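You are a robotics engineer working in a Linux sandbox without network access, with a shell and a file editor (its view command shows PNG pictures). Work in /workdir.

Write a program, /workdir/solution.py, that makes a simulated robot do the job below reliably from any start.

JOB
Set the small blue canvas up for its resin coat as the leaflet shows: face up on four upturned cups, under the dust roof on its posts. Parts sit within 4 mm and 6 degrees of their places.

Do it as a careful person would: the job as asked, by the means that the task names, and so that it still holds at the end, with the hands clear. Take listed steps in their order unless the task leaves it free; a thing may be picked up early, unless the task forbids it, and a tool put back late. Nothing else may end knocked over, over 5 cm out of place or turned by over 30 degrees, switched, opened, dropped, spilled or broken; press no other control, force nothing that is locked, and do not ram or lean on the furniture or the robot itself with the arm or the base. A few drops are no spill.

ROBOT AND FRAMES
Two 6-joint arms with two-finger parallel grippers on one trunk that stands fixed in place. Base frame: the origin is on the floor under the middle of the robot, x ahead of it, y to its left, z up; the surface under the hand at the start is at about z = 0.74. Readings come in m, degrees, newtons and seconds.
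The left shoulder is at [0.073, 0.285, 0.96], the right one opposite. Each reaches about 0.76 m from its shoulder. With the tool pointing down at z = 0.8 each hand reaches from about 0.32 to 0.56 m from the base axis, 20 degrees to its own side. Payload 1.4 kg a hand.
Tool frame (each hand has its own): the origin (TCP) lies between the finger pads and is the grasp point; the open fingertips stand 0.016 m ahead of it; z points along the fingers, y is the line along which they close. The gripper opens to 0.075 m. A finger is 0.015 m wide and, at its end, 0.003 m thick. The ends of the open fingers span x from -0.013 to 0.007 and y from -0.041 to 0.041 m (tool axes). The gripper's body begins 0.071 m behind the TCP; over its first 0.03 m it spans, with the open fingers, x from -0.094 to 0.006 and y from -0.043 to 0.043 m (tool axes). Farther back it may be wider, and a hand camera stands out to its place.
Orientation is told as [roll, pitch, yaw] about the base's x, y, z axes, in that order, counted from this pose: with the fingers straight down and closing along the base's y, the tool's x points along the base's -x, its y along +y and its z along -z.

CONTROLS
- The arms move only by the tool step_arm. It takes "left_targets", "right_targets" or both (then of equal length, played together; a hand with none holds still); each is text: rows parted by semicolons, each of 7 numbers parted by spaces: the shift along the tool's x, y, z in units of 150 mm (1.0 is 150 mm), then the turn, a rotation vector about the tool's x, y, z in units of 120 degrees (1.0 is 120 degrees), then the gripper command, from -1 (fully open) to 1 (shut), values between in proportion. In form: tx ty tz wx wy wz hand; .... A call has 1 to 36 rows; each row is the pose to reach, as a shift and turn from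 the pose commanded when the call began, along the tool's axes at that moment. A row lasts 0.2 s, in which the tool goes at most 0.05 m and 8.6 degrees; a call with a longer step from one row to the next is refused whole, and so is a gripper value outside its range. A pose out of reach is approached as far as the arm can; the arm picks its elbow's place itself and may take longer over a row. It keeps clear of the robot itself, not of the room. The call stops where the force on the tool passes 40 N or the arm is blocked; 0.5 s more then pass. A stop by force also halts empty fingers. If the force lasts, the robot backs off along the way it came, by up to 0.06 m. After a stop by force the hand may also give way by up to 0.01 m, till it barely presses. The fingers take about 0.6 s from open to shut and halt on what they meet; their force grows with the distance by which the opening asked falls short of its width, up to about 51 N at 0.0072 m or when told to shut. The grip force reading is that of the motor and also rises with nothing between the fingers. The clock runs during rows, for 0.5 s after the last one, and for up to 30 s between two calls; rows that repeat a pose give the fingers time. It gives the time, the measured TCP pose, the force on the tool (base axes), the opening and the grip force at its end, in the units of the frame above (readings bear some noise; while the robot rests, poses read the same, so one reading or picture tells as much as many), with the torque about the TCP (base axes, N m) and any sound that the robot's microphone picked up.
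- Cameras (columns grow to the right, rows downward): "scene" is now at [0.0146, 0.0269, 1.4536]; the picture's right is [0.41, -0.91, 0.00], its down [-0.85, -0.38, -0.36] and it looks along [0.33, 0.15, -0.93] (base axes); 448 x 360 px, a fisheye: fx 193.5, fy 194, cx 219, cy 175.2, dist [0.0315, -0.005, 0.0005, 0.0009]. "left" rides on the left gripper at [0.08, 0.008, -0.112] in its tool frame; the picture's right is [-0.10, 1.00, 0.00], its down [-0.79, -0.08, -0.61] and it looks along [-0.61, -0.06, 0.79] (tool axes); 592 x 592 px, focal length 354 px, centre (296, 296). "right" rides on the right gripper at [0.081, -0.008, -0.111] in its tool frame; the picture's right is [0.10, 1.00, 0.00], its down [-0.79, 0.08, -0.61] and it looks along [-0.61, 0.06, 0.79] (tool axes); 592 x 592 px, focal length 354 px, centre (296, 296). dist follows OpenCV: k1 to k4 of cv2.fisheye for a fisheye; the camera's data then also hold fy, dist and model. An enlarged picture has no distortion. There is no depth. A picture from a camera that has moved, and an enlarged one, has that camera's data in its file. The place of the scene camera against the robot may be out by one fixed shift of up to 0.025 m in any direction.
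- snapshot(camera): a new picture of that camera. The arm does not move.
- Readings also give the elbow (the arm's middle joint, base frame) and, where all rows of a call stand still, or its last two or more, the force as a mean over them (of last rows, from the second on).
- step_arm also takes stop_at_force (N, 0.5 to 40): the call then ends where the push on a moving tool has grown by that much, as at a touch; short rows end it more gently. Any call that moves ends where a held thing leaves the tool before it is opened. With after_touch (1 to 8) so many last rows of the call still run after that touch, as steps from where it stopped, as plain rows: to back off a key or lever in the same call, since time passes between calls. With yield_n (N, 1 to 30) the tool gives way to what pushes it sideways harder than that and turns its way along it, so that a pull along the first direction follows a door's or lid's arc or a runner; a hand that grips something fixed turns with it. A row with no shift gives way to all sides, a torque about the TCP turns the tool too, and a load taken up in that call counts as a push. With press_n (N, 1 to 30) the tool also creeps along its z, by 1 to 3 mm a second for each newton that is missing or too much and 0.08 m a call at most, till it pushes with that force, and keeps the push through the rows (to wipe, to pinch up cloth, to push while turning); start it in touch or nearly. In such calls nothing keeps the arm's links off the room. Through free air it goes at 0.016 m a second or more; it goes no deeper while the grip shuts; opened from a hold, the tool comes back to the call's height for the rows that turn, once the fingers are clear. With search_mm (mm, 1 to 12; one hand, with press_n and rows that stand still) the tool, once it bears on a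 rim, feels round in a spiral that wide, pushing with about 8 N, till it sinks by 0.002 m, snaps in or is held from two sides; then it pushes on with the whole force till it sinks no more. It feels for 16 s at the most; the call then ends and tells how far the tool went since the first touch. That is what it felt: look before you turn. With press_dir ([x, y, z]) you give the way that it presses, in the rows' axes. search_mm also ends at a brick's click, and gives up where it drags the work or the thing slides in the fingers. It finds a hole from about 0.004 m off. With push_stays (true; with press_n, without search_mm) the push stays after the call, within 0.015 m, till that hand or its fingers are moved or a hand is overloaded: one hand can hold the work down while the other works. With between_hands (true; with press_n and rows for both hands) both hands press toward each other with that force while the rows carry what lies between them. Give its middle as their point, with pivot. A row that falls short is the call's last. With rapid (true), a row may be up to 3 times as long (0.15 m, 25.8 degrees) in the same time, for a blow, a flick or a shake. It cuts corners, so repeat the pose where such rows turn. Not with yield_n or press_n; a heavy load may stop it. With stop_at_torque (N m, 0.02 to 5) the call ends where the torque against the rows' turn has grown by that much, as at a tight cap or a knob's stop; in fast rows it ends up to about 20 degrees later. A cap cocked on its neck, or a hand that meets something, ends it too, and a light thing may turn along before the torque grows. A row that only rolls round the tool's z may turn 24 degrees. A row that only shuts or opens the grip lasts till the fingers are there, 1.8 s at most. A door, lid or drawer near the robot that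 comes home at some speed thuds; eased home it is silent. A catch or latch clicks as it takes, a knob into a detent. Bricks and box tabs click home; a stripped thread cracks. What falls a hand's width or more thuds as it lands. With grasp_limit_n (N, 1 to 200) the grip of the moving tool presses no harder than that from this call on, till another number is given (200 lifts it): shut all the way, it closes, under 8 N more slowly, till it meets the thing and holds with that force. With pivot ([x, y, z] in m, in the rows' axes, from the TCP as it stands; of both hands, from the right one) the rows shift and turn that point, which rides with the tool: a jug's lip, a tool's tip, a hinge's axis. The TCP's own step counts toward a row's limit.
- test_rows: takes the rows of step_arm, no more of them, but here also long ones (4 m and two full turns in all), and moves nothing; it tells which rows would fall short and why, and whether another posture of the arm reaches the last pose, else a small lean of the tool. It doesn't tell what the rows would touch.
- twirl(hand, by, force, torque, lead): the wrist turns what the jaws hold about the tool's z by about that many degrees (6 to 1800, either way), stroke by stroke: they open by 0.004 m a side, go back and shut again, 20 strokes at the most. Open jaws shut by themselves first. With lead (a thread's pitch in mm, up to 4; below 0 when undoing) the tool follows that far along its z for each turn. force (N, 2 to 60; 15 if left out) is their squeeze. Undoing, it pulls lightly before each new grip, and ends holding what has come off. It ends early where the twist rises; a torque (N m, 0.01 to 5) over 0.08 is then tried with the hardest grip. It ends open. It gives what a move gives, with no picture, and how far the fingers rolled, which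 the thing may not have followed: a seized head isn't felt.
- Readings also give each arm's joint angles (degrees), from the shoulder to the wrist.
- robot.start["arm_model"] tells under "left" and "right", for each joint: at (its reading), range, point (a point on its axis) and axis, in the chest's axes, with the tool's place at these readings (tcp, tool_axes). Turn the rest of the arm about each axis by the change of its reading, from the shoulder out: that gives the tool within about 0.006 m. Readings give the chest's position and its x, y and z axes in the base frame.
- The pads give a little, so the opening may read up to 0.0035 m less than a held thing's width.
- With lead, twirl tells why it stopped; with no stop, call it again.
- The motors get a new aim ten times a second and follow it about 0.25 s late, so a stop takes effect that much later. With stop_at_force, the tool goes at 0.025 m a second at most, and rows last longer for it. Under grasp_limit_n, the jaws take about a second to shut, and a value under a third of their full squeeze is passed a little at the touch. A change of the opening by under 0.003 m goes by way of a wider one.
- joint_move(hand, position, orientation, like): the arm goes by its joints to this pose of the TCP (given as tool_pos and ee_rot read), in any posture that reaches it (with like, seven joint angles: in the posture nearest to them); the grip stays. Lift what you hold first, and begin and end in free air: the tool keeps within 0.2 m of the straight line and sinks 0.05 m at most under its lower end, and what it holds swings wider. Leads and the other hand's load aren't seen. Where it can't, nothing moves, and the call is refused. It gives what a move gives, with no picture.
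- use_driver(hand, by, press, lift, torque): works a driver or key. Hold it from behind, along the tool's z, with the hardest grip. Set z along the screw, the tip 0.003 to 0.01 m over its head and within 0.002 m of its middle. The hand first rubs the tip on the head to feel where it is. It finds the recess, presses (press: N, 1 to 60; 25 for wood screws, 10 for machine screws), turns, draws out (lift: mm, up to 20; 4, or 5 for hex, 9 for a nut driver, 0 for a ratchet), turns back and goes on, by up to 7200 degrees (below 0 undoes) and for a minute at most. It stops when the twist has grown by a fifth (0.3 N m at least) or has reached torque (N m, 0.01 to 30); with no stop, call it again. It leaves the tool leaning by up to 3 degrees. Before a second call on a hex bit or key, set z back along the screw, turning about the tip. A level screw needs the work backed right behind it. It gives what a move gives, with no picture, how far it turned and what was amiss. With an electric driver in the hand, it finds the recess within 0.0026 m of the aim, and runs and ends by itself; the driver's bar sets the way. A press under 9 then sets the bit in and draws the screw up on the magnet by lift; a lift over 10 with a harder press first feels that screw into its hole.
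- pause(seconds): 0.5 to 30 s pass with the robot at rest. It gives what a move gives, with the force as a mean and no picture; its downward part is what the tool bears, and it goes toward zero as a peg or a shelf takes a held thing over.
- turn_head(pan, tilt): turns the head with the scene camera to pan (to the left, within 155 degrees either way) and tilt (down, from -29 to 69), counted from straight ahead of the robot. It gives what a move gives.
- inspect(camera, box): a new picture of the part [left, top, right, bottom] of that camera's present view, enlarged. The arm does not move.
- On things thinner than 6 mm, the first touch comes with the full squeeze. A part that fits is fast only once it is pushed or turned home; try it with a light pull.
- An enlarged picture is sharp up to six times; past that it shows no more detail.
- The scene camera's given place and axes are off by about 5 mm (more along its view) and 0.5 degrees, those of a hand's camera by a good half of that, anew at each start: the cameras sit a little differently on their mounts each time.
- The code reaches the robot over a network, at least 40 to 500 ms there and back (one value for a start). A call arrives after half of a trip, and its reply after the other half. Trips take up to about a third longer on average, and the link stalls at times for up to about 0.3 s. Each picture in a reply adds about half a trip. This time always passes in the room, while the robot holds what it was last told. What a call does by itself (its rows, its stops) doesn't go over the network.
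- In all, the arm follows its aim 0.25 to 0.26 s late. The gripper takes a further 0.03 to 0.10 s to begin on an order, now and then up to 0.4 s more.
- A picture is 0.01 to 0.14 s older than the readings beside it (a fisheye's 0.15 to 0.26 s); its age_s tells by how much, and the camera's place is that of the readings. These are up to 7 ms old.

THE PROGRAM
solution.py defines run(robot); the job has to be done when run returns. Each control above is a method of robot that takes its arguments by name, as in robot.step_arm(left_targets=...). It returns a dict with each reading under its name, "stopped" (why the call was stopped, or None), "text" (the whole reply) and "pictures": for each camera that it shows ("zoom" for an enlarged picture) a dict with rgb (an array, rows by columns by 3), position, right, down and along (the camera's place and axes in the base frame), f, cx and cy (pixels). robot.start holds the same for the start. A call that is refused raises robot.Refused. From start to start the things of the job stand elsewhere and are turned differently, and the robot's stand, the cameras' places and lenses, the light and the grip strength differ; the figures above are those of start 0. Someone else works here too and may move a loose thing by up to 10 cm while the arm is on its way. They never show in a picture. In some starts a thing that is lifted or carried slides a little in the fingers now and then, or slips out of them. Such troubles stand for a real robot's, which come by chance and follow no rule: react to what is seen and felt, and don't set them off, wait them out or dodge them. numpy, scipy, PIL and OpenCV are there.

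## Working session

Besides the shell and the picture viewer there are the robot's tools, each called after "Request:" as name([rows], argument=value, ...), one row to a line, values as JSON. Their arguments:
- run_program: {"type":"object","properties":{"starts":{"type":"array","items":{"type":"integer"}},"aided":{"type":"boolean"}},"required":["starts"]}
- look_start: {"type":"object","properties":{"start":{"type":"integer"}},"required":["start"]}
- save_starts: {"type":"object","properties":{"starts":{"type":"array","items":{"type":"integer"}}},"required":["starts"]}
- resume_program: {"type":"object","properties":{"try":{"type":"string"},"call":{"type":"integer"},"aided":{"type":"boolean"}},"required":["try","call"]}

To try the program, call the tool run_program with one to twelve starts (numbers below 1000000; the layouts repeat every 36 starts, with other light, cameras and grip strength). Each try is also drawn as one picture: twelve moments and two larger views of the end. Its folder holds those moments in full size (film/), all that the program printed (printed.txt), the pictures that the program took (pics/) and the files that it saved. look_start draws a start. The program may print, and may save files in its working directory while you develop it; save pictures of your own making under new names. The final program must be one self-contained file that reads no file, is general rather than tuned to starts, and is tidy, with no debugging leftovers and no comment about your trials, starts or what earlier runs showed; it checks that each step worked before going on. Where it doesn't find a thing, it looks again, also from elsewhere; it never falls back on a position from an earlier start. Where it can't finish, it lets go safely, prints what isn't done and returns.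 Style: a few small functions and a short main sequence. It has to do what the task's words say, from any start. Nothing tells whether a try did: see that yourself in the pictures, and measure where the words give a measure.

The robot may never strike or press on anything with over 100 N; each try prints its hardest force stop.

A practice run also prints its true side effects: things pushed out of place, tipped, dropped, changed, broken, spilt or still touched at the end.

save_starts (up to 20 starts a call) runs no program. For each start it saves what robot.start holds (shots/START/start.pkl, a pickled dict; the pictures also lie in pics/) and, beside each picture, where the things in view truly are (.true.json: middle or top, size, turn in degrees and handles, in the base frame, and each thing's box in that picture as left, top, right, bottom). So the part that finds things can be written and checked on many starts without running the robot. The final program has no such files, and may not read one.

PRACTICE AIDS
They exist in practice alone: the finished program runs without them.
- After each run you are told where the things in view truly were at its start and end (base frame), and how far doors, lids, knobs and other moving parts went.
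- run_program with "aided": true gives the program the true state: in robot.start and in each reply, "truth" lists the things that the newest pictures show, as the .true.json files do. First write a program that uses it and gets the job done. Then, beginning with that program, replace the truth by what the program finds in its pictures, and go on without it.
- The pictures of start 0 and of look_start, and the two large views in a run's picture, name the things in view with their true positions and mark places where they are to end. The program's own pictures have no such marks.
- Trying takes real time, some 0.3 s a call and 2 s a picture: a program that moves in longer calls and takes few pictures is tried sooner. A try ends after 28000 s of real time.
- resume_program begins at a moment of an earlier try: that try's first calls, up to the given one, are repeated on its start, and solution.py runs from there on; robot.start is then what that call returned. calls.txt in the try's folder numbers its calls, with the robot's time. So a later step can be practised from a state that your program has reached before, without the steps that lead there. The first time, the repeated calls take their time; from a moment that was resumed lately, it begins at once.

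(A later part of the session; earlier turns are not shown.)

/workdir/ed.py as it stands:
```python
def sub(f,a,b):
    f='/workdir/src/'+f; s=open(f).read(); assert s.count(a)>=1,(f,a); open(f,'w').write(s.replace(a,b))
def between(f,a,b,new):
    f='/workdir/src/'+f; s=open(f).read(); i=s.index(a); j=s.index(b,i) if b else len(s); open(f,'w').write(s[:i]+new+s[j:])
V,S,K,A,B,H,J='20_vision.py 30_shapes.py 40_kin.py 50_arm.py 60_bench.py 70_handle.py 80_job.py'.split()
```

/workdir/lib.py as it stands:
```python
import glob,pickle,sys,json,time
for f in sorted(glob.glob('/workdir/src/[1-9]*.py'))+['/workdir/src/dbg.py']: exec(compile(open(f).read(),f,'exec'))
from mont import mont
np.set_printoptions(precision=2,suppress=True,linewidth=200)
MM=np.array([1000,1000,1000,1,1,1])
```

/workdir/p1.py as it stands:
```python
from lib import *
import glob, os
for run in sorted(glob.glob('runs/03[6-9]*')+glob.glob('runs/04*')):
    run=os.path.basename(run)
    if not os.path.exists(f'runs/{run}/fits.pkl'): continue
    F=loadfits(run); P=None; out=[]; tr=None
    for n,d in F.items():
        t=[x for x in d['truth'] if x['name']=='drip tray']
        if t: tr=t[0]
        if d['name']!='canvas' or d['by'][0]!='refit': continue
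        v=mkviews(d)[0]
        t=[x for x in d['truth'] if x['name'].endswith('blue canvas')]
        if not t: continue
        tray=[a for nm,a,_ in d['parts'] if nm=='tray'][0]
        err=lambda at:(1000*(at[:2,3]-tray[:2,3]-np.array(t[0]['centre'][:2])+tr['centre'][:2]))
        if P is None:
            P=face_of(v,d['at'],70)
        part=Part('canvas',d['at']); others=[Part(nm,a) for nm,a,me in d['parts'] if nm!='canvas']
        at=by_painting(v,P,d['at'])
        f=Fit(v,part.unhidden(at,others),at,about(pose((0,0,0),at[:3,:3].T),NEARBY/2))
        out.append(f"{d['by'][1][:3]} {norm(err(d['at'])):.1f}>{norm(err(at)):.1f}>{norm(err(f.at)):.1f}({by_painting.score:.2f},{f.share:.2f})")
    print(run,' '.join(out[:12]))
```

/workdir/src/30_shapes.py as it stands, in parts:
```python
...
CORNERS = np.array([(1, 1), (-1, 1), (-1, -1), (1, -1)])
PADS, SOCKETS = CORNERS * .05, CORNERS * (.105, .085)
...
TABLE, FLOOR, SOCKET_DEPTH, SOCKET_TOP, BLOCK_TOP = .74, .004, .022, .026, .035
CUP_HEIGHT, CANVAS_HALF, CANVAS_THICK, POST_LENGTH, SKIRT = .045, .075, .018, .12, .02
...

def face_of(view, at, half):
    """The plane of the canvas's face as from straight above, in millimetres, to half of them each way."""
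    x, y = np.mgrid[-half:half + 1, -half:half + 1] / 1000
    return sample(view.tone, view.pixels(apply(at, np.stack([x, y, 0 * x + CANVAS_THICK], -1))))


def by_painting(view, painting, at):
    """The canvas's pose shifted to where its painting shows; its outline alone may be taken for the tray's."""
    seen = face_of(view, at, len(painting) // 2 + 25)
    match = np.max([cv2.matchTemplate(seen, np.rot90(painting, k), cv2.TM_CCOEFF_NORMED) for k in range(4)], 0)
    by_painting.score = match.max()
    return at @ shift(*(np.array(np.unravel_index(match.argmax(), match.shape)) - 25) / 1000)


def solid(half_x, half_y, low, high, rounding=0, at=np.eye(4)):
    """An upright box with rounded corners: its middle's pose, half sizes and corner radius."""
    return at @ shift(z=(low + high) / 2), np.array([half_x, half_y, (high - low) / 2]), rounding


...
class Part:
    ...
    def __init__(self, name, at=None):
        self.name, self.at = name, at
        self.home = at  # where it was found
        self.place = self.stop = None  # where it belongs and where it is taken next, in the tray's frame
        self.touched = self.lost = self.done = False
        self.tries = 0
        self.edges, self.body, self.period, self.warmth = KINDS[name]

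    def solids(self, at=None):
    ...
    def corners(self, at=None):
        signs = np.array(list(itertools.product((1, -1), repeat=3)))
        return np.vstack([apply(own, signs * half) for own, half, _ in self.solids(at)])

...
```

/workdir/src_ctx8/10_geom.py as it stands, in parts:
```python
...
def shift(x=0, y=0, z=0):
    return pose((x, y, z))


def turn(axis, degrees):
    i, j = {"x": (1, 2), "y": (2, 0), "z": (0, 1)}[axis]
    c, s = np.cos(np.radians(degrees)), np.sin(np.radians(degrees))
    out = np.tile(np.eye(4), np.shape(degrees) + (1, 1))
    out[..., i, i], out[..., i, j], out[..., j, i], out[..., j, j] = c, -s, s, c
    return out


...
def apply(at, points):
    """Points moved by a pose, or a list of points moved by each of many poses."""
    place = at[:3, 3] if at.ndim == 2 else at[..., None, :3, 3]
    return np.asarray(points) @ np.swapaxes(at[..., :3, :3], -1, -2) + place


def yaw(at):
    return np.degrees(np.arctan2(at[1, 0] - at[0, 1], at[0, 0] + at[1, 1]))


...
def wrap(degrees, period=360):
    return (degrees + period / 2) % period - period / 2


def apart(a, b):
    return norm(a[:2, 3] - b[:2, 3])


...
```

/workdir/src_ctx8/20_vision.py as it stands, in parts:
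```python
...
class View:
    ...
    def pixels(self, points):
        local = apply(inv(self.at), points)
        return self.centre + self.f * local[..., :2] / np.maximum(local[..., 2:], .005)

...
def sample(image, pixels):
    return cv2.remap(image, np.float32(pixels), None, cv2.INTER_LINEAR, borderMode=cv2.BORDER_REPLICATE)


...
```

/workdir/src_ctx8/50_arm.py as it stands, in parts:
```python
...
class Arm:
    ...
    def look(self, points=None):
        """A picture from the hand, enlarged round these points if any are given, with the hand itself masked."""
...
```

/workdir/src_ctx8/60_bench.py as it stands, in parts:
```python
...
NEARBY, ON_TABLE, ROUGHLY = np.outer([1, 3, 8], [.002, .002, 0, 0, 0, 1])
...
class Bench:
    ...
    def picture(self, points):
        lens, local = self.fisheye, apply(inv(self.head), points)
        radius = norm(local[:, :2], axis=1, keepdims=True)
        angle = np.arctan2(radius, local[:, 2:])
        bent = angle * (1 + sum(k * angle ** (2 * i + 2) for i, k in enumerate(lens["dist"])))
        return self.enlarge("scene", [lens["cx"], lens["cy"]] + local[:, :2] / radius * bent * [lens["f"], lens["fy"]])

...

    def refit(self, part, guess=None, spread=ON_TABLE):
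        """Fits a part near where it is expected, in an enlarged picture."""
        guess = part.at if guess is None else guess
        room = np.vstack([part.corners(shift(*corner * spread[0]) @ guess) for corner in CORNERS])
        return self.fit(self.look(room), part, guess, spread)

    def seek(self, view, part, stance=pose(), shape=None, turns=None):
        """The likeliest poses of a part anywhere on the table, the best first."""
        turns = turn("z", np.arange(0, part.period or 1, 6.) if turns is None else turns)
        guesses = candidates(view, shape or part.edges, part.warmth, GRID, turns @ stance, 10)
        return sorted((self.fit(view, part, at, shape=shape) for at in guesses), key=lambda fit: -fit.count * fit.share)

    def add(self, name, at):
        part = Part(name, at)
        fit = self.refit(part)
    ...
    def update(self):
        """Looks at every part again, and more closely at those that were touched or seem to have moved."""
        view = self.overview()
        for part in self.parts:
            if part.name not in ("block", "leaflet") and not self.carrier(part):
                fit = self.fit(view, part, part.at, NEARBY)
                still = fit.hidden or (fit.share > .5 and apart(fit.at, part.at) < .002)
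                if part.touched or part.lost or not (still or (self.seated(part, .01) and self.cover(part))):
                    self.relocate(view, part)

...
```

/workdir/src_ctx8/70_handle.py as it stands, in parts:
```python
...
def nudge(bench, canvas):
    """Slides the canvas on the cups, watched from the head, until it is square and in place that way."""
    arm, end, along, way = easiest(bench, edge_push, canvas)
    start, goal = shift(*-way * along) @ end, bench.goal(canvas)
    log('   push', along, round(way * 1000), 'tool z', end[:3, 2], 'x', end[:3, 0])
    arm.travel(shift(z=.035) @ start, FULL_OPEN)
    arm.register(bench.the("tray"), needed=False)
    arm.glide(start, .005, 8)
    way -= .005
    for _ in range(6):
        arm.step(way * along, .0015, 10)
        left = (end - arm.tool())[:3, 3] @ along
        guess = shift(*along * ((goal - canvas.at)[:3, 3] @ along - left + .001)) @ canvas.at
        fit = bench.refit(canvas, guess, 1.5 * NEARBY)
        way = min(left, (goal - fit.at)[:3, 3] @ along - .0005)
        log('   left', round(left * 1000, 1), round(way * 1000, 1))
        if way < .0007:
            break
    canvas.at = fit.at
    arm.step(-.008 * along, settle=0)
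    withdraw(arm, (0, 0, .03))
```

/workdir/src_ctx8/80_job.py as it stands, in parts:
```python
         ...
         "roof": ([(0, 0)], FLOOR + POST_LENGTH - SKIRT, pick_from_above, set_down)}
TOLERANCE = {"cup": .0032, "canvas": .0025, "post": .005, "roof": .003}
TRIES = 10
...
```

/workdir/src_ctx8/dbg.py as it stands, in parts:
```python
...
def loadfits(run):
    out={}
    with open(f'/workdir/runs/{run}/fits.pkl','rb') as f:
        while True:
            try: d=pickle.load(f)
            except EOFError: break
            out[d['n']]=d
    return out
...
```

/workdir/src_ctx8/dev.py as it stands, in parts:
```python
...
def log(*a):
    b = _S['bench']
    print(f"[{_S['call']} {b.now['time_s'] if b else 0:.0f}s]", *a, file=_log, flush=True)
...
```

```bash
cd /workdir && python3 - <<'E'
import sys; sys.path.insert(0,'/workdir')
from ed import *
between(S,'def face_of','def solid(half_x','''def face_of(view, at, half):
    """The warmth of colour in the plane of the canvas's face, by millimetres, up to half of them each way."""
    x, y = np.mgrid[-half:half + 1, -half:half + 1] / 1000
    return sample(view.tone[..., 1], view.pixels(apply(at, np.stack([x, y, 0 * x + CANVAS_THICK], -1))))


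def by_painting(view, painting, at, reach=30):
    """The canvas's pose, shifted to where its painting shows, and how well that matches, up to 1."""
    seen = face_of(view, at, len(painting) // 2 + reach)
    match = np.max([cv2.matchTemplate(seen, np.rot90(painting, k), cv2.TM_CCOEFF_NORMED) for k in range(4)], 0)
    return at @ shift(*(np.array(np.unravel_index(match.argmax(), match.shape)) - reach) / 1000), match.max()


''')
sub(S,'''        self.tries = 0
''','''        self.tries = 0
        self.painting = None  # the canvas's face as first seen
''')
between(B,'    def refit','    def seek','''    def refit(self, part, guess=None, spread=ON_TABLE):
        """Fits a part near where it is expected, in an enlarged picture."""
        guess = part.at if guess is None else guess
        view = self.look(np.vstack([part.corners(shift(*corner * spread[0]) @ guess) for corner in CORNERS]))
        fit = self.fit(view, part, guess, spread)
        if part.painting is not None:  # the canvas's outline alone may be taken for the tray's
            guess, match = by_painting(view, part.painting, fit.at)
            fit = self.fit(view, part, guess, NEARBY / 2)
            fit.share = max(fit.share, 5 * match - 4)
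        elif part.name == "canvas":
            part.painting = face_of(view, fit.at, 70)
        return fit

''')
sub(H,'way = min(left, (goal','way = min(left + .003, (goal')
E
sed -i 's/at=by_painting(v,P,d\[.at.\])/at,sc=by_painting(v,P,d["at"])/; s/by_painting.score/sc/; s/out.append(f/(norm(err(f.at))>2.3 or sc<.6) and out.append(f/' p1.py; python3 p1.py | awk 'NF>1'
```

```text
037_start37 nud 6.9>2.0>0.5(0.53,0.67)
037_start42 nud 6.2>1.5>0.7(0.50,0.81) nud 6.0>1.3>1.4(0.50,0.80) nud 5.8>1.4>0.6(0.49,0.81)
038_start43 rel 11.4>9.9>11.4(0.96,0.58) rel 81.1>79.5>81.0(0.47,0.28)
038_start44 nud 13.9>6.4>6.5(0.58,0.45) rel 70.4>95.6>96.1(0.42,0.30) rel 59.4>85.9>86.1(0.43,0.12) rel 59.4>85.9>86.1(0.43,0.12) rel 59.4>85.9>86.1(0.43,0.12) rel 50.0>86.3>82.9(0.20,0.22) rel 315.5>310.4>309.7(0.30,0.34) rel 325.7>331.4>331.5(0.34,0.07) rel 327.4>333.8>334.0(0.38,0.07) rel 49.8>86.1>83.0(0.20,0.24) rel 317.1>311.1>310.5(0.30,0.34) rel 325.7>331.6>331.7(0.35,0.08)
038_start47 nud 0.8>0.3>0.8(0.53,0.75) nud 1.0>0.1>1.0(0.48,0.74) nud 0.8>0.5>0.8(0.49,0.76)
039_start39 nud 1.5>0.9>1.5(0.38,0.68) nud 4.8>17.3>16.0(0.29,0.34) nud 5.2>17.0>17.4(0.30,0.26)
039_start41 nud 5.2>2.5>0.7(0.51,0.76) nud 6.0>1.1>0.6(0.51,0.78)
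039_start46 pic 0.8>2.1>0.8(0.54,0.84) nud 0.7>2.6>0.6(0.49,0.78) nud 0.6>3.1>0.6(0.49,0.79) nud 0.7>3.3>0.7(0.48,0.81)
039_start47 nud 1.3>0.4>1.3(0.51,0.74) nud 0.9>0.2>0.9(0.51,0.73) nud 1.3>1.0>1.2(0.49,0.74)
039_start49 add 2.8>2.8>2.8(1.00,0.95) nud 6.5>0.7>0.9(0.59,0.75) nud 6.1>0.9>0.4(0.58,0.76)
039_start50 nud 1.4>0.4>1.4(0.54,0.80) nud 1.1>0.6>1.0(0.52,0.83) nud 1.2>1.2>1.1(0.52,0.76)
040_start47 nud 0.7>0.4>0.7(0.51,0.72) nud 0.9>0.5>0.9(0.49,0.75) nud 0.4>0.6>0.4(0.51,0.74)
040_start56 pic 0.6>1.9>0.6(0.41,0.95) nud 6.0>1.1>0.1(0.54,0.73) nud 5.9>1.1>0.1(0.52,0.73) nud 6.1>1.4>0.1(0.50,0.72) nud 6.0>0.8>0.3(0.50,0.73)
040_start77 pic 13.1>1.2>2.4(0.47,0.89) pic 13.4>0.8>2.3(0.49,0.89) pic 12.9>1.2>2.3(0.46,0.89) pic 13.5>0.7>2.3(0.46,0.89) pic 2.3>1.5>2.3(0.65,0.79) nud 5.7>1.4>0.6(0.45,0.79) nud 5.1>2.0>1.2(0.42,0.86)
041_start37 nud 3.4>1.7>1.2(0.59,0.66) nud 0.7>0.7>0.7(0.59,0.70)
041_start58 nud 1.0>0.8>1.0(0.53,0.80) nud 1.2>0.9>1.1(0.51,0.73)
041_start59 nud 6.4>1.0>1.4(0.41,0.78) nud 6.7>0.7>0.4(0.39,0.81) nud 6.3>2.0>0.1(0.40,0.80) nud 6.9>1.0>1.1(0.40,0.79) nud 6.4>1.6>0.5(0.41,0.80) nud 6.6>1.2>0.9(0.40,0.80) nud 1.0>1.3>0.9(0.39,0.80) nud 6.4>1.6>0.5(0.41,0.81) nud 6.6>1.2>0.9(0.40,0.80) nud 6.5>1.6>0.5(0.41,0.80) nud 6.7>1.2>1.0(0.40,0.80)
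```

```bash
cd /workdir && python3 - <<'E'
import sys; sys.path.insert(0,'/workdir')
from ed import *
between(S,'def face_of','def by_painting','''def face_of(view, at, half):
    """The pattern in the plane of the canvas's face, by millimetres, up to half of them each way."""
    x, y = np.mgrid[-half:half + 1, -half:half + 1] / 1000
    pixels = view.pixels(apply(at, np.stack([x, y, 0 * x + CANVAS_THICK], -1)))
    tone = sample(view.tone, pixels)
    return (tone - cv2.blur(tone, (15, 15))) * sample(view.free, pixels)[..., None]


''')
E
python3 p1.py | awk 'NF>1' | cut -c1-250
```

```text
037_start37 nud 6.9>2.7>0.4(0.38,0.66)
037_start42 nud 6.2>0.8>0.8(0.50,0.81) nud 6.0>1.4>1.4(0.48,0.80) nud 5.8>0.6>0.6(0.48,0.81)
038_start43 rel 11.4>10.1>11.4(0.83,0.60) rel 81.1>69.1>67.7(0.13,0.25)
038_start44 nud 13.9>6.4>6.5(0.43,0.45) rel 13.9>0.8>1.0(0.48,0.44) rel 13.9>0.3>0.3(0.48,0.43) rel 70.4>41.6>43.3(0.10,0.30) rel 59.4>71.1>63.0(0.08,0.86) rel 59.4>71.1>63.1(0.08,0.91) rel 59.4>71.1>63.1(0.08,0.91) rel 50.0>52.0>43.0(0.12,0.59) rel 
038_start47 nud 0.8>0.3>0.8(0.51,0.75) nud 1.0>0.1>1.0(0.47,0.74) nud 0.8>0.5>0.8(0.48,0.76)
039_start39 rel 33.8>4.8>0.4(0.42,0.72) nud 1.5>0.9>1.5(0.34,0.68) nud 4.8>2.9>1.0(0.20,0.59) nud 5.2>3.4>1.5(0.19,0.64)
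039_start41 nud 5.2>0.9>0.6(0.54,0.76) nud 6.0>0.6>0.6(0.53,0.78)
039_start46 nud 0.7>0.7>0.7(0.38,0.78) nud 0.6>0.6>0.6(0.37,0.80) nud 0.7>0.7>0.7(0.36,0.81)
039_start47 nud 1.3>0.4>1.3(0.50,0.74) nud 0.9>0.2>0.9(0.49,0.73) nud 1.3>1.0>1.2(0.47,0.74)
039_start49 add 2.8>2.8>2.8(0.98,0.95) nud 1.0>1.0>1.0(0.58,0.82) nud 1.2>0.7>1.2(0.56,0.73) nud 6.5>0.6>0.9(0.55,0.75) nud 6.1>0.2>0.5(0.55,0.76)
039_start50 nud 1.4>1.4>1.4(0.42,0.80) nud 1.1>0.6>1.0(0.38,0.83) nud 1.2>1.2>1.2(0.38,0.74)
040_start47 nud 0.7>0.4>0.7(0.50,0.72) nud 0.9>0.5>0.9(0.48,0.75) nud 0.4>0.4>0.4(0.50,0.74)
040_start56 pic 0.6>0.6>0.6(0.54,0.95) nud 6.0>0.1>0.1(0.60,0.73) nud 5.9>0.2>0.1(0.58,0.72) nud 6.1>0.1>0.2(0.56,0.73) nud 6.0>0.2>0.3(0.56,0.73)
040_start77 pic 13.1>2.4>2.4(0.53,0.89) pic 13.4>2.5>2.5(0.53,0.89) pic 12.9>2.2>2.4(0.53,0.91) pic 13.5>2.5>2.4(0.53,0.91) pic 2.3>2.3>2.3(0.66,0.80) nud 5.7>0.6>0.6(0.47,0.79) nud 5.1>1.0>1.0(0.40,0.87)
041_start40 nud 1.0>1.0>1.0(0.53,0.67) nud 0.9>0.9>0.9(0.52,0.67) nud 1.3>1.3>1.3(0.51,0.69)
041_start58 nud 1.0>1.3>1.0(0.41,0.80) nud 1.2>1.5>1.2(0.40,0.73)
041_start59 nud 6.4>1.4>1.4(0.43,0.79) nud 6.7>0.8>0.5(0.39,0.82) nud 6.3>0.3>0.1(0.43,0.82) nud 6.9>1.3>1.2(0.42,0.79) nud 6.4>0.7>0.6(0.44,0.81) nud 6.6>1.0>1.0(0.43,0.80) nud 1.0>1.0>1.0(0.40,0.80) nud 6.4>0.7>0.6(0.45,0.81) nud 6.6>1.0>1.0(0.43,0
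```

```bash
cd /workdir && python3 - <<'E'
import sys; sys.path.insert(0,'/workdir')
from ed import *
sub(B,'fit.share = max(fit.share, 5 * match - 4)','fit.share = min(fit.share + match / 4, 3 * match)')
E
cat > fin.py <<'E'
"""fin.py PREFIX...: true and estimated final offsets"""
from lib import *
import os
for run in sorted(sum((glob.glob(f'runs/{p}*') for p in sys.argv[1:]),[])):
    run=os.path.basename(run); F=loadfits(run); d=F[max(F)]
    T=d['truth']; tr=[x for x in T if x['name']=='drip tray']
    if not tr: print(run,'no tray'); continue
    tr=tr[0]; fr=shift(*tr['centre'][:2],TABLE)@turn('z',tr['yaw']); tray=[a for nm,a,_ in d['parts'] if nm=='tray'][0]
    s=run
    for nm in ('canvas','roof'):
        t=[x for x in T if x['name'].split()[-1]==nm]
        e=d['at'] if d['name']==nm else [a for n,a,_ in d['parts'] if n==nm][0]
        if t: s+=f" {nm} true {((np.array(t[0]['centre'])-tr['centre'])[:2]*1000).round(1)} {wrap(t[0]['yaw']-tr['yaw'],90):.0f} est {((e-tray)[:2,3]*1000).round(1)} {wrap(yaw(e)-yaw(tray),90):.1f}"
    s+=' cups '+str([round(float(1000*norm(PADS-apply(inv(fr),x['centre'])[:2],axis=1).min()),1) for x in T if x['name']=='riser cup'])
    print(s)
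print(tr)
E
python3 fin.py 039 040 041
```

```text
039_start39 canvas true [4. 1.] 0 est [2.8 0.5] 0.1 roof true [1. 1.] 0 est [-0.1  0.3] -0.2 cups [1.5, 0.7, 1.6]
039_start41 canvas true [1. 1.] 0 est [-0.1  0.8] -0.0 roof true [-357.  589.] 4 est [-369.5  575.1] 2.6 cups [1.1, 0.5, 1.8, 0.5]
039_start42 canvas true [1. 0.] 2 est [0.8 0.7] 1.6 roof true [2. 1.] 0 est [1.8 1. ] -0.4 cups [1.0, 1.4, 1.4]
039_start44 canvas true [ 0. -1.] 0 est [-0.1 -0.9] -0.2 roof true [-349.  646.] 19 est [-358.  635.] 13.4 cups [1.8, 1.8, 0.9, 2.0]
039_start46 canvas true [ 0. -2.] 0 est [-0.2 -1.4] 0.1 roof true [0. 1.] 0 est [0.3 0.5] -0.3 cups [1.1, 1.8, 1.5]
039_start47 canvas true [1. 1.] 0 est [0.6 0.9] -0.0 roof true [-20. 300.] -1 est [-18.2 300.6] 0.1 cups [0.6, 1.7, 1.8]
039_start49 canvas true [2. 0.] -1 est [ 0.8 -0.2] -0.2 roof true [ 1. -2.] 0 est [ 0.2 -1.6] 0.5 cups [1.0, 1.0, 1.4]
039_start50 canvas true [ 1. -2.] 0 est [ 0.4 -1. ] 0.2 roof true [1. 1.] 0 est [0.8 1.2] -0.4 cups [1.1, 1.4, 2.2]
040_start47 canvas true [1. 1.] 1 est [0.5 0.8] 0.2 roof true [-22. 298.] -1 est [-20.  298.6] -0.7 cups [1.4, 0.6, 1.6]
040_start51 canvas true [0. 0.] 0 est [ 0.2 -0.4] 0.5 roof true [-2. -1.] 0 est [-1.1 -0.8] 0.2 cups [0.9, 0.2, 1.1]
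040_start53 canvas true [0. 1.] -1 est [-0.8  1.2] -0.2 roof true [ 1. -2.] 0 est [ 0.2 -2.3] 0.1 cups [0.7, 0.7, 0.7, 0.7]
040_start54 canvas true [0. 1.] 1 est [-0.5  0.4] 0.7 roof true [ 0. -1.] 0 est [ 0.3 -1.2] 0.0 cups [0.9, 0.9, 0.9]
040_start55 canvas true [ 0. -1.] 0 est [-0.4 -0.3] 0.2 roof true [2. 2.] 0 est [1.5 1.9] -0.0 cups [0.0, 1.0]
040_start56 canvas true [ 0. -1.] 0 est [ 0.2 -0.9] 0.1 roof true [ 2. -1.] 0 est [ 1.6 -0.8] 0.4 cups [1.6, 0.7, 1.6, 1.6]
040_start77 canvas true [ 0. -2.] 0 est [-1.5 -2.2] 0.3 roof true [ 3. -1.] 0 est [ 2.4 -1.1] 0.2 cups [1.8, 2.0, 1.2]
040_start80 canvas true [0. 0.] 0 est [-0.9 -0.5] -0.1 roof true [ 1. -1.] 0 est [ 0.9 -1.2] -0.3 cups [0.6, 1.7, 1.8]
041_start37 canvas true [-1. -1.] 1 est [-0.8 -0. ] 0.3 roof true [-1. -1.] 0 est [-0.3 -1.3] -0.0 cups [1.4, 1.1, 1.4]
041_start38 canvas true [-1.  6.] 0 est [13.2  5.5] -0.0 roof true [ -7. 282.] -10 est [ -7.6 282.3] -9.4 cups [0.8, 0.9, 0.6, 1.5]
041_start40 canvas true [-1.  0.] 0 est [-1.7  0.4] 0.1 roof true [ 2. -1.] 0 est [ 0.9 -0.4] 0.2 cups [0.6, 0.9, 1.7]
041_start47 canvas true [0. 1.] -1 est [-0.2  1.1] -1.2 roof true [1. 0.] 1 est [ 1.5 -0.2] 0.3 cups [1.5, 1.4, 1.5]
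041_start48 canvas true [-1.  0.] 0 est [-1.1  0.7] -0.4 roof true [ 0. -3.] 1 est [-0.1 -2.3] 0.4 cups [0.7, 1.7, 2.1]
041_start57 canvas true [-3. -1.] 1 est [-1.1 -1.2] 0.1 roof true [ 0. -1.] 0 est [-0.3 -0.7] 0.1 cups [2.2, 1.3, 0.8]
041_start58 canvas true [-1.  0.] -1 est [-2.   0.3] -0.5 roof true [3. 0.] 1 est [ 1.8 -0.1] 1.0 cups [2.0, 1.4, 1.8]
041_start59 canvas true [-2.  0.] 0 est [-2.5 -0.4] -0.7 roof true [ 1. -1.] 0 est [ 0.3 -0.9] 0.1 cups [1.3, 0.5, 1.0]
{'name': 'drip tray', 'centre': [0.481, -0.01, 0.753], 'size': [0.25, 0.21, 0.026], 'yaw': -95.0, 'tilt': 0, 'foot_top_z': [0.74, 0.766]}
```

```bash
cd /workdir && python3 - <<'E'
import glob,re
for run in sorted(glob.glob('runs/0[1-4]*')):
    try: L=open(run+'/log.txt').read().splitlines()
    except: continue
    cur='';out=[];k=0
    for l in L:
        m=re.match(r'\[(\d+) (\d+)s\]\s+(.*)',l)
        if not m: continue
        if m[3].startswith('=='): cur=m[3].split()[1];k+=1
        if 'STOPPED' in l and 'left the tool' in l: out.append(f'DROP {cur}#{k}@{m[2]}s')
        if 'TROUBLE' in l and 'not where it was' in l: out.append(f'moved {m[3].split()[2]}#{k}@{m[2]}s')
    if out: print(run[5:],k,' '.join(out[:6]))
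E
```

```text
019_start2 6 moved tray#6@385s
020_start2 5 DROP canvas#5@311s
021_start0 1 moved cup#1@91s
022_start0 6 moved canvas#6@302s
028_start0 12 moved cup#3@189s
028_start16 17 moved post#12@685s moved post#13@702s moved post#14@719s moved post#15@736s moved post#16@753s moved post#17@770s
031_start36 13 moved cup#2@149s
031_start40 17 DROP cup#6@251s moved cup#8@388s DROP cup#10@506s
031_start42 12 moved canvas#6@362s moved canvas#7@385s
031_start48 20 moved roof#14@830s
035_start57 3 moved tray#2@156s
036_start16 9 moved post#8@404s
036_start9 3 moved tray#1@105s moved tray#2@116s moved tray#3@142s
037_start40 22 moved cup#1@115s moved post#13@882s
037_start45 16 moved tray#7@502s moved tray#8@514s moved tray#9@544s moved tray#10@556s moved tray#11@586s moved tray#12@599s
038_start42 22 moved post#13@656s moved post#14@685s moved post#15@715s moved post#17@740s moved post#19@765s moved post#21@808s
038_start44 21 DROP roof#11@689s
038_start47 19 moved post#12@747s moved post#13@783s moved post#14@819s moved post#15@856s moved post#16@892s moved post#17@929s
039_start39 18 moved cup#2@141s
039_start47 19 moved post#12@871s moved post#13@923s moved post#14@975s moved post#16@1113s moved post#17@1169s moved post#18@1222s
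040_start47 20 moved cup#2@164s moved post#13@893s moved post#14@944s moved post#15@993s moved post#16@1044s moved post#17@1077s
040_start55 15 moved cup#3@215s
040_start77 16 moved canvas#5@314s moved canvas#6@338s moved canvas#7@362s moved canvas#8@386s
041_start59 17 DROP cup#2@169s
```

```bash
cd /workdir && python3 - <<'E'
import sys; sys.path.insert(0,'/workdir')
from ed import *
sub(J,'"canvas": .0025, "post": .005, "roof": .003}','"canvas": .0022, "post": .005, "roof": .0027}')
sub(B,'''still = fit.hidden or (fit.share > .5 and apart(fit.at, part.at) < .002)''','''still = fit.hidden or (fit.share > .5 and apart(fit.at, part.at) < .002 and part.name != "canvas")''')
sub(B,'''and more closely at those that were touched or seem to have moved''','''more closely at the canvas and at what was touched or seems to have moved''')
E
./build.sh src/dev.py
```

```text
(no output)
```

Request:
run_program(starts=[38,72,75,79,81,88,95,94], aided=true)

```text
start 38: the program ran to its end; ended at 921 s after 434 calls; force stops 0; side effects: none; picture: runs/042_start38/film.png
truly, at the start (base frame, m): drip tray middle [0.429, 0.034, 0.753], turned -3.0 degrees; riser cup middle [0.31, -0.139, 0.762], turned -91.0 degrees; riser cup middle [0.306, -0.259, 0.762], turned -1.0 degrees; riser cup middle [0.336, -0.333, 0.762], turned -14.0 degrees; riser cup middle [0.384, -0.177, 0.762], turned -114.0 degrees; small blue canvas middle [0.521, -0.204, 0.784], turned -93.0 degrees; roof post middle [0.431, -0.337, 0.804], turned -90.0 degrees; roof post middle [0.475, -0.336, 0.804], turned -90.0 degrees; roof post middle [0.519, -0.336, 0.804], turned -90.0 degrees; roof post middle [0.563, -0.336, 0.804], turned -90.0 degrees; dust roof middle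 [0.422, 0.317, 0.766], turned 167.0 degrees; yellow t-shirt middle [0.443, -0.581, 0.766], its own corners (two of the hem, then the upper outer ends) [[0.461, -0.589, 0.741], [0.427, -0.531, 0.741], [0.405, -0.494, 0.745], [0.509, -0.654, 0.741]], the middle of its top edge [0.442, -0.466, 0.741], 24% lying open; canvas block middle [0.521, -0.204, 0.757], turned -93.0 degrees; post holder middle [0.497, -0.336, 0.753], turned -90.0 degrees; coating leaflet middle [0.677, 0.111, 0.873], turned -90.0 degrees
truly, at the end (base frame, m): drip tray middle [0.428, 0.033, 0.753], turned -3.0 degrees; riser cup middle [0.38, 0.085, 0.766], turned -87.0 degrees; riser cup middle [0.375, -0.013, 0.766], turned 31.0 degrees; small blue canvas middle [0.427, 0.034, 0.798], turned 177.0 degrees; roof post middle [0.537, 0.112, 0.804], turned -22.0 degrees; roof post middle [0.527, -0.058, 0.804], turned -56.0 degrees; roof post middle [0.328, 0.124, 0.804], turned -26.0 degrees; roof post middle [0.318, -0.045, 0.804], turned -38.0 degrees; dust roof middle [0.428, 0.036, 0.87], turned 176.0 degrees; yellow t-shirt middle [0.443, -0.581, 0.766], its own corners (two of the hem, then the upper outer ends) [[0.461, -0.589, 0.741], [0.427, -0.531, 0.741], [0.405, -0.494, 0.745], [0.509, -0.654, 0.741]], the middle of its top edge [0.442, -0.466, 0.741], 24% lying open; red tape gun middle [0.445, 0.589, 0.769], turned 10.0 degrees
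truly, parts that move: brown carton right bottom flap turns from 90 (shut) to 0 (open) degrees: -0 at the start, -0 to -0 on the way, -0 at the end; brown carton back bottom flap turns from 90 (shut) to 0 (open) degrees: 0 at the start, 0 to 0 on the way, 0 at the end
The canvas lies on its cups under the roof.

start 72: the program ran to its end; ended at 830 s after 442 calls; force stops 0; side effects: none; picture: runs/042_start72/film.png
truly, at the start (base frame, m): drip tray middle [0.41, 0.006, 0.753], turned -89.0 degrees; riser cup middle [0.324, -0.191, 0.762], turned 137.0 degrees; riser cup middle [0.315, -0.303, 0.762], turned -92.0 degrees; riser cup middle [0.263, -0.378, 0.762], turned -162.0 degrees; riser cup middle [0.342, -0.423, 0.762], turned -107.0 degrees; small blue canvas middle [0.471, -0.265, 0.784], turned -90.0 degrees; roof post middle [0.41, -0.383, 0.804], turned -90.0 degrees; roof post middle [0.454, -0.383, 0.804], turned -90.0 degrees; roof post middle [0.498, -0.383, 0.804], turned -90.0 degrees; roof post middle [0.542, -0.383, 0.804], turned -90.0 degrees; dust roof middle [0.394, 0.288, 0.766], turned 80.0 degrees; post holder middle [0.476, -0.383, 0.753], turned -90.0 degrees; coating leaflet middle [0.657, 0.048, 0.873], turned -85.0 degrees; yellow t-shirt middle [0.443, -0.631, 0.766], its own corners (two of the hem, then the upper outer ends) [[0.461, -0.639, 0.741], [0.427, -0.581, 0.741], [0.405, -0.544, 0.745], [0.509, -0.704, 0.741]], the middle of its top edge [0.442, -0.516, 0.741], 24% lying open
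truly, at the end (base frame, m): drip tray middle [0.41, 0.003, 0.753], turned -89.0 degrees; riser cup middle [0.359, 0.052, 0.766], turned -24.0 degrees; riser cup middle [0.361, -0.049, 0.766], turned -77.0 degrees; small blue canvas middle [0.411, 0.003, 0.798], turned -90.0 degrees; roof post middle [0.492, 0.11, 0.804], turned -10.0 degrees; roof post middle [0.323, 0.106, 0.804], turned -4.0 degrees; roof post middle [0.498, -0.1, 0.804], turned -58.0 degrees; roof post middle [0.328, -0.104, 0.804], turned -37.0 degrees; dust roof middle [0.411, 0.003, 0.87], turned 92.0 degrees; red tape gun middle [0.445, 0.539, 0.769], turned 10.0 degrees; yellow t-shirt middle [0.443, -0.631, 0.766], its own corners (two of the hem, then the upper outer ends) [[0.461, -0.639, 0.741], [0.427, -0.581, 0.741], [0.405, -0.544, 0.745], [0.509, -0.704, 0.741]], the middle of its top edge [0.442, -0.516, 0.741], 24% lying open; brown carton back bottom flap middle [0.322, 0.815, 0.751], turned to 0.0 degrees (shut 90.0, open 0.0); post holder middle [0.469, -0.382, 0.753], turned -90.0 degrees
truly, parts that move: brown carton back bottom flap turns from 90 (shut) to 0 (open) degrees: 0 at the start, 0 to 0 on the way, 0 at the end; brown carton right bottom flap turns from 90 (shut) to 0 (open) degrees: -0 at the start, -0 to -0 on the way, -0 at the end; brown carton right wall turns from 90 (shut) to 0 (open) degrees: 2 at the start, 2 to 2 on the way, 2 at the end
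The canvas lies on its cups under the roof.

start 75: the program ran to its end; ended at 787 s after 460 calls; force stops 0; side effects: none; picture: runs/042_start75/film.png
truly, at the start (base frame, m): drip tray middle [0.504, -0.033, 0.753], turned -82.0 degrees; riser cup middle [0.323, -0.139, 0.762], turned -155.0 degrees; riser cup middle [0.34, -0.244, 0.762], turned -108.0 degrees; riser cup middle [0.404, -0.378, 0.762], turned 8.0 degrees; riser cup middle [0.419, -0.217, 0.762], turned 5.0 degrees; small blue canvas middle [0.571, -0.257, 0.784], turned -88.0 degrees; roof post middle [0.488, -0.374, 0.804], turned -90.0 degrees; roof post middle [0.532, -0.374, 0.804], turned -90.0 degrees; roof post middle [0.576, -0.374, 0.804], turned -90.0 degrees; roof post middle [0.62, -0.375, 0.804], turned -90.0 degrees; dust roof middle [0.472, 0.279, 0.766], turned -172.0 degrees; yellow t-shirt middle [0.493, -0.631, 0.766], its own corners (two of the hem, then the upper outer ends) [[0.511, -0.639, 0.741], [0.477, -0.581, 0.741], [0.455, -0.544, 0.745], [0.559, -0.704, 0.741]], the middle of its top edge [0.492, -0.516, 0.741], 24% lying open; post holder middle [0.554, -0.374, 0.753], turned -90.0 degrees
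truly, at the end (base frame, m): drip tray middle [0.504, -0.034, 0.753], turned -82.0 degrees; riser cup middle [0.448, 0.008, 0.766], turned -154.0 degrees; riser cup middle [0.462, -0.091, 0.766], turned -88.0 degrees; riser cup middle [0.547, 0.023, 0.766], turned 3.0 degrees; small blue canvas middle [0.505, -0.036, 0.798], turned -81.0 degrees; roof post middle [0.573, 0.081, 0.804], turned -44.0 degrees; roof post middle [0.603, -0.126, 0.804], turned -59.0 degrees; roof post middle [0.405, 0.058, 0.804], turned -33.0 degrees; roof post middle [0.435, -0.15, 0.804], turned -57.0 degrees; dust roof middle [0.505, -0.035, 0.87], turned 98.0 degrees; yellow t-shirt middle [0.493, -0.631, 0.766], its own corners (two of the hem, then the upper outer ends) [[0.511, -0.639, 0.741], [0.477, -0.581, 0.741], [0.455, -0.544, 0.745], [0.559, -0.704, 0.741]], the middle of its top edge [0.492, -0.516, 0.741], 24% lying open; brown carton back bottom flap middle [0.372, 0.815, 0.751], turned to 0.0 degrees (shut 90.0, open 0.0)
truly, parts that move: brown carton back bottom flap turns from 90 (shut) to 0 (open) degrees: 0 at the start, 0 to 0 on the way, 0 at the end; brown carton right bottom flap turns from 90 (shut) to 0 (open) degrees: -0 at the start, -0 to -0 on the way, -0 at the end
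The canvas lies on its cups under the roof.

start 79: the program ran to its end; ended at 840 s after 408 calls; force stops 0; side effects: none; picture: runs/042_start79/film.png
truly, at the start (base frame, m): drip tray middle [0.43, 0.093, 0.753], turned -91.0 degrees; riser cup middle [0.281, -0.153, 0.762], turned -103.0 degrees; riser cup middle [0.315, -0.379, 0.762], turned -173.0 degrees; riser cup middle [0.273, -0.262, 0.762], turned -160.0 degrees; riser cup middle [0.348, -0.247, 0.762], turned -179.0 degrees; small blue canvas middle [0.486, -0.157, 0.784], turned -76.0 degrees; roof post middle [0.448, -0.337, 0.804], turned -76.0 degrees; roof post middle [0.491, -0.326, 0.804], turned -76.0 degrees; roof post middle [0.534, -0.315, 0.804], turned -76.0 degrees; roof post middle [0.576, -0.304, 0.804], turned -76.0 degrees; dust roof middle [0.425, 0.351, 0.766], turned -175.0 degrees; yellow t-shirt middle [0.443, -0.581, 0.766], its own corners (two of the hem, then the upper outer ends) [[0.461, -0.589, 0.741], [0.427, -0.531, 0.741], [0.405, -0.494, 0.745], [0.509, -0.654, 0.741]], the middle of its top edge [0.442, -0.466, 0.741], 24% lying open; canvas block middle [0.486, -0.157, 0.757], turned -76.0 degrees; post holder middle [0.512, -0.321, 0.753], turned -76.0 degrees
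truly, at the end (base frame, m): drip tray middle [0.43, 0.093, 0.753], turned -91.0 degrees; small blue canvas middle [0.423, 0.091, 0.798], turned -1.0 degrees; roof post middle [0.448, -0.337, 0.804], turned -76.0 degrees; roof post middle [0.491, -0.326, 0.804], turned -76.0 degrees; roof post middle [0.534, -0.315, 0.804], turned -76.0 degrees; roof post middle [0.576, -0.304, 0.804], turned -76.0 degrees; dust roof middle [0.425, 0.351, 0.766], turned -175.0 degrees; yellow t-shirt middle [0.443, -0.581, 0.766], its own corners (two of the hem, then the upper outer ends) [[0.461, -0.589, 0.741], [0.427, -0.531, 0.741], [0.405, -0.494, 0.745], [0.509, -0.654, 0.741]], the middle of its top edge [0.442, -0.466, 0.741], 24% lying open; red tape gun middle [0.445, 0.589, 0.769], turned 10.0 degrees
truly, parts that move: brown carton right bottom flap turns from 90 (shut) to 0 (open) degrees: -0 at the start, -0 to -0 on the way, -0 at the end; brown carton back bottom flap turns from 90 (shut) to 0 (open) degrees: 0 at the start, 0 to 0 on the way, 0 at the end
Trouble: the left arm cannot reach there
Not in place: canvas, post, post, post, post, roof

start 81: the program ran to its end; ended at 1072 s after 507 calls; force stops 0; side effects: none; picture: runs/042_start81/film.png
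truly, at the start (base frame, m): drip tray middle [0.416, 0.063, 0.753], turned -88.0 degrees; riser cup middle [0.276, -0.121, 0.762], turned 163.0 degrees; riser cup middle [0.35, -0.241, 0.762], turned 80.0 degrees; riser cup middle [0.324, -0.33, 0.762], turned 13.0 degrees; riser cup middle [0.351, -0.155, 0.762], turned 178.0 degrees; small blue canvas middle [0.492, -0.204, 0.784], turned -88.0 degrees; roof post middle [0.442, -0.34, 0.804], turned -85.0 degrees; roof post middle [0.485, -0.336, 0.804], turned -85.0 degrees; roof post middle [0.529, -0.332, 0.804], turned -85.0 degrees; roof post middle [0.573, -0.328, 0.804], turned -85.0 degrees; dust roof middle [0.436, 0.33, 0.766], turned -90.0 degrees; yellow t-shirt middle [0.443, -0.581, 0.766], its own corners (two of the hem, then the upper outer ends) [[0.461, -0.589, 0.741], [0.427, -0.531, 0.741], [0.405, -0.494, 0.745], [0.509, -0.654, 0.741]], the middle of its top edge [0.442, -0.466, 0.741], 24% lying open; coating leaflet middle [0.661, 0.128, 0.873], turned -92.0 degrees; canvas block middle [0.492, -0.204, 0.757], turned -88.0 degrees; post holder middle [0.507, -0.334, 0.753], turned -85.0 degrees
truly, at the end (base frame, m): drip tray middle [0.415, 0.062, 0.753], turned -88.0 degrees; riser cup middle [0.364, 0.109, 0.766], turned -165.0 degrees; riser cup middle [0.368, 0.009, 0.766], turned 68.0 degrees; small blue canvas middle [0.416, 0.062, 0.798], turned -177.0 degrees; roof post middle [0.496, 0.17, 0.804], turned -2.0 degrees; roof post middle [0.327, 0.163, 0.804], turned -21.0 degrees; roof post middle [0.505, -0.04, 0.804], turned -50.0 degrees; roof post middle [0.334, -0.046, 0.804], turned -39.0 degrees; dust roof middle [0.415, 0.062, 0.87], turned -88.0 degrees; yellow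 t-shirt middle [0.443, -0.581, 0.766], its own corners (two of the hem, then the upper outer ends) [[0.461, -0.589, 0.741], [0.427, -0.531, 0.741], [0.405, -0.494, 0.745], [0.509, -0.654, 0.741]], the middle of its top edge [0.442, -0.466, 0.741], 24% lying open; red tape gun middle [0.445, 0.589, 0.769], turned 10.0 degrees
truly, parts that move: brown carton right bottom flap turns from 90 (shut) to 0 (open) degrees: -0 at the start, -0 to -0 on the way, -0 at the end; brown carton back bottom flap turns from 90 (shut) to 0 (open) degrees: 0 at the start, 0 to 0 on the way, 0 at the end
Trouble: the cup is not where it was
The canvas lies on its cups under the roof.

start 88: the program ran to its end; ended at 718 s after 404 calls; force stops 0; side effects: none; picture: runs/042_start88/film.png
truly, at the start (base frame, m): drip tray middle [0.492, -0.29, 0.753], turned -92.0 degrees; riser cup middle [0.329, -0.199, 0.762], turned 176.0 degrees; riser cup middle [0.363, -0.479, 0.762], turned 98.0 degrees; riser cup middle [0.36, -0.638, 0.762], turned -93.0 degrees; riser cup middle [0.332, -0.323, 0.762], turned 100.0 degrees; small blue canvas middle [0.526, -0.54, 0.784], turned -101.0 degrees; roof post middle [0.433, -0.681, 0.804], turned -86.0 degrees; roof post middle [0.476, -0.678, 0.804], turned -86.0 degrees; roof post middle [0.52, -0.675, 0.804], turned -86.0 degrees; roof post middle [0.564, -0.671, 0.804], turned -86.0 degrees; dust roof middle [0.464, -0.014, 0.766], turned 168.0 degrees; post holder middle [0.498, -0.676, 0.753], turned -86.0 degrees; canvas block middle [0.526, -0.54, 0.757], turned -101.0 degrees; red tape gun middle [0.495, 0.239, 0.769], turned 10.0 degrees
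truly, at the end (base frame, m): drip tray middle [0.492, -0.291, 0.753], turned -92.0 degrees; riser cup middle [0.445, -0.239, 0.766], turned 115.0 degrees; riser cup middle [0.544, -0.243, 0.766], turned -37.0 degrees; riser cup middle [0.44, -0.339, 0.766], turned 104.0 degrees; small blue canvas middle [0.492, -0.292, 0.798], turned -93.0 degrees; roof post middle [0.581, -0.189, 0.804], turned -40.0 degrees; roof post middle [0.573, -0.399, 0.804], turned -62.0 degrees; roof post middle [0.412, -0.182, 0.804], turned -32.0 degrees; roof post middle [0.403, -0.392, 0.804], turned -56.0 degrees; dust roof middle [0.492, -0.29, 0.87], turned 88.0 degrees; brown carton back bottom flap middle [0.372, 0.515, 0.751], turned to 0.0 degrees (shut 90.0, open 0.0); brown carton front bottom flap middle [0.372, 0.665, 0.742], turned to 0.0 degrees (shut 90.0, open 0.0); brown carton left bottom flap middle [0.376, 0.7, 0.748], turned to 0.0 degrees (shut 90.0, open 0.0); brown carton back wall middle [0.461, 0.515, 0.751], turned to 178.0 degrees (shut 90.0, open 0.0)
truly, parts that move: brown carton back bottom flap turns from 90 (shut) to 0 (open) degrees: 0 at the start, 0 to 0 on the way, 0 at the end; brown carton front bottom flap turns from 90 (shut) to 0 (open) degrees: 0 at the start, 0 to 0 on the way, 0 at the end; brown carton left bottom flap turns from 90 (shut) to 0 (open) degrees: 0 at the start, 0 to 0 on the way, 0 at the end; brown carton back wall turns from 90 (shut) to 0 (open) degrees: 178 at the start, 178 to 178 on the way, 178 at the end; brown carton right bottom flap turns from 90 (shut) to 0 (open) degrees: -0 at the start, -0 to -0 on the way, -0 at the end; brown carton right wall turns from 90 (shut) to 0 (open) degrees: 2 at the start, 2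 to 2 on the way, 2 at the end
Trouble: the cup is not where it was
Trouble: a post does not enter its socket
Trouble: a post does not enter its socket
The canvas lies on its cups under the roof.

start 95: the program ran to its end; ended at 942 s after 436 calls; force stops 0; side effects: none; picture: runs/042_start95/film.png
truly, at the start (base frame, m): drip tray middle [0.481, -0.01, 0.753], turned -95.0 degrees; riser cup middle [0.346, -0.273, 0.762], turned 104.0 degrees; riser cup middle [0.321, -0.124, 0.762], turned 89.0 degrees; riser cup middle [0.393, -0.357, 0.762], turned -8.0 degrees; riser cup middle [0.431, -0.211, 0.762], turned -38.0 degrees; small blue canvas middle [0.556, -0.245, 0.784], turned -90.0 degrees; roof post middle [0.502, -0.385, 0.804], turned -87.0 degrees; roof post middle [0.546, -0.383, 0.804], turned -87.0 degrees; roof post middle [0.59, -0.381, 0.804], turned -87.0 degrees; roof post middle [0.633, -0.379, 0.804], turned -87.0 degrees; dust roof middle [0.449, 0.267, 0.766], turned -93.0 degrees; canvas block middle [0.556, -0.245, 0.757], turned -90.0 degrees; post holder middle [0.568, -0.382, 0.753], turned -87.0 degrees
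truly, at the end (base frame, m): drip tray middle [0.48, -0.01, 0.753], turned -95.0 degrees; riser cup middle [0.427, -0.056, 0.766], turned 136.0 degrees; riser cup middle [0.435, 0.045, 0.766], turned 108.0 degrees; small blue canvas middle [0.48, -0.008, 0.798], turned -95.0 degrees; roof post middle [0.573, 0.088, 0.804], turned -46.0 degrees; roof post middle [0.404, 0.101, 0.804], turned -17.0 degrees; roof post middle [0.556, -0.121, 0.804], turned -64.0 degrees; roof post middle [0.387, -0.108, 0.804], turned -52.0 degrees; dust roof middle [0.481, -0.01, 0.87], turned -94.0 degrees; yellow t-shirt middle [0.493, -0.631, 0.766], its own corners (two of the hem, then the upper outer ends) [[0.511, -0.639, 0.741], [0.477, -0.581, 0.741], [0.455, -0.544, 0.745], [0.559, -0.704, 0.741]], the middle of its top edge [0.492, -0.516, 0.741], 24% lying open; brown carton back bottom flap middle [0.372, 0.815, 0.751], turned to 0.0 degrees (shut 90.0, open 0.0)
truly, parts that move: brown carton right bottom flap turns from 90 (shut) to 0 (open) degrees: -0 at the start, -0 to -0 on the way, -0 at the end; brown carton back bottom flap turns from 90 (shut) to 0 (open) degrees: 0 at the start, 0 to 0 on the way, 0 at the end
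The canvas lies on its cups under the roof.

start 94: the program ran to its end; ended at 965 s after 480 calls; force stops 0; side effects: none; picture: runs/042_start94/film.png
truly, at the start (base frame, m): drip tray middle [0.501, -0.098, 0.753], turned -88.0 degrees; riser cup middle [0.32, -0.131, 0.762], turned 69.0 degrees; riser cup middle [0.33, -0.215, 0.762], turned 57.0 degrees; riser cup middle [0.373, -0.469, 0.762], turned -111.0 degrees; riser cup middle [0.366, -0.357, 0.762], turned 108.0 degrees; small blue canvas middle [0.505, -0.349, 0.784], turned -85.0 degrees; roof post middle [0.483, -0.487, 0.804], turned -93.0 degrees; roof post middle [0.527, -0.489, 0.804], turned -93.0 degrees; roof post middle [0.571, -0.491, 0.804], turned -93.0 degrees; roof post middle [0.615, -0.493, 0.804], turned -93.0 degrees; dust roof middle [0.467, 0.173, 0.766], turned -86.0 degrees; yellow t-shirt middle [0.493, -0.731, 0.766], its own corners (two of the hem, then the upper outer ends) [[0.511, -0.739, 0.741], [0.477, -0.681, 0.741], [0.455, -0.644, 0.745], [0.559, -0.804, 0.741]], the middle of its top edge [0.492, -0.616, 0.741], 24% lying open; post holder middle [0.549, -0.49, 0.753], turned -93.0 degrees; canvas block middle [0.505, -0.349, 0.757], turned -85.0 degrees
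truly, at the end (base frame, m): drip tray middle [0.504, -0.101, 0.753], turned -86.0 degrees; riser cup middle [0.559, -0.148, 0.766], turned 55.0 degrees; riser cup middle [0.459, -0.154, 0.766], turned 62.0 degrees; riser cup middle [0.552, -0.047, 0.766], turned -53.0 degrees; riser cup middle [0.453, -0.054, 0.766], turned 154.0 degrees; small blue canvas middle [0.505, -0.1, 0.798], turned 4.0 degrees; roof post middle [0.583, 0.009, 0.804], turned -57.0 degrees; roof post middle [0.596, -0.2, 0.804], turned -62.0 degrees; roof post middle [0.413, -0.001, 0.804], turned -10.0 degrees; roof post middle [0.426, -0.211, 0.804], turned -56.0 degrees; dust roof middle [0.507, -0.101, 0.87], turned -86.0 degrees; brown carton back bottom flap middle [0.372, 0.715, 0.751], turned to 0.0 degrees (shut 90.0, open 0.0)
truly, parts that move: brown carton back bottom flap turns from 90 (shut) to 0 (open) degrees: 0 at the start, 0 to 0 on the way, 0 at the end; brown carton right bottom flap turns from 90 (shut) to 0 (open) degrees: -0 at the start, -0 to -0 on the way, -0 at the end; brown carton right wall turns from 90 (shut) to 0 (open) degrees: 2 at the start, 2 to 2 on the way, 2 at the end
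Trouble: the cup has slid in the fingers
Trouble: the cup has slid in the fingers
The canvas lies on its cups under the roof.
```

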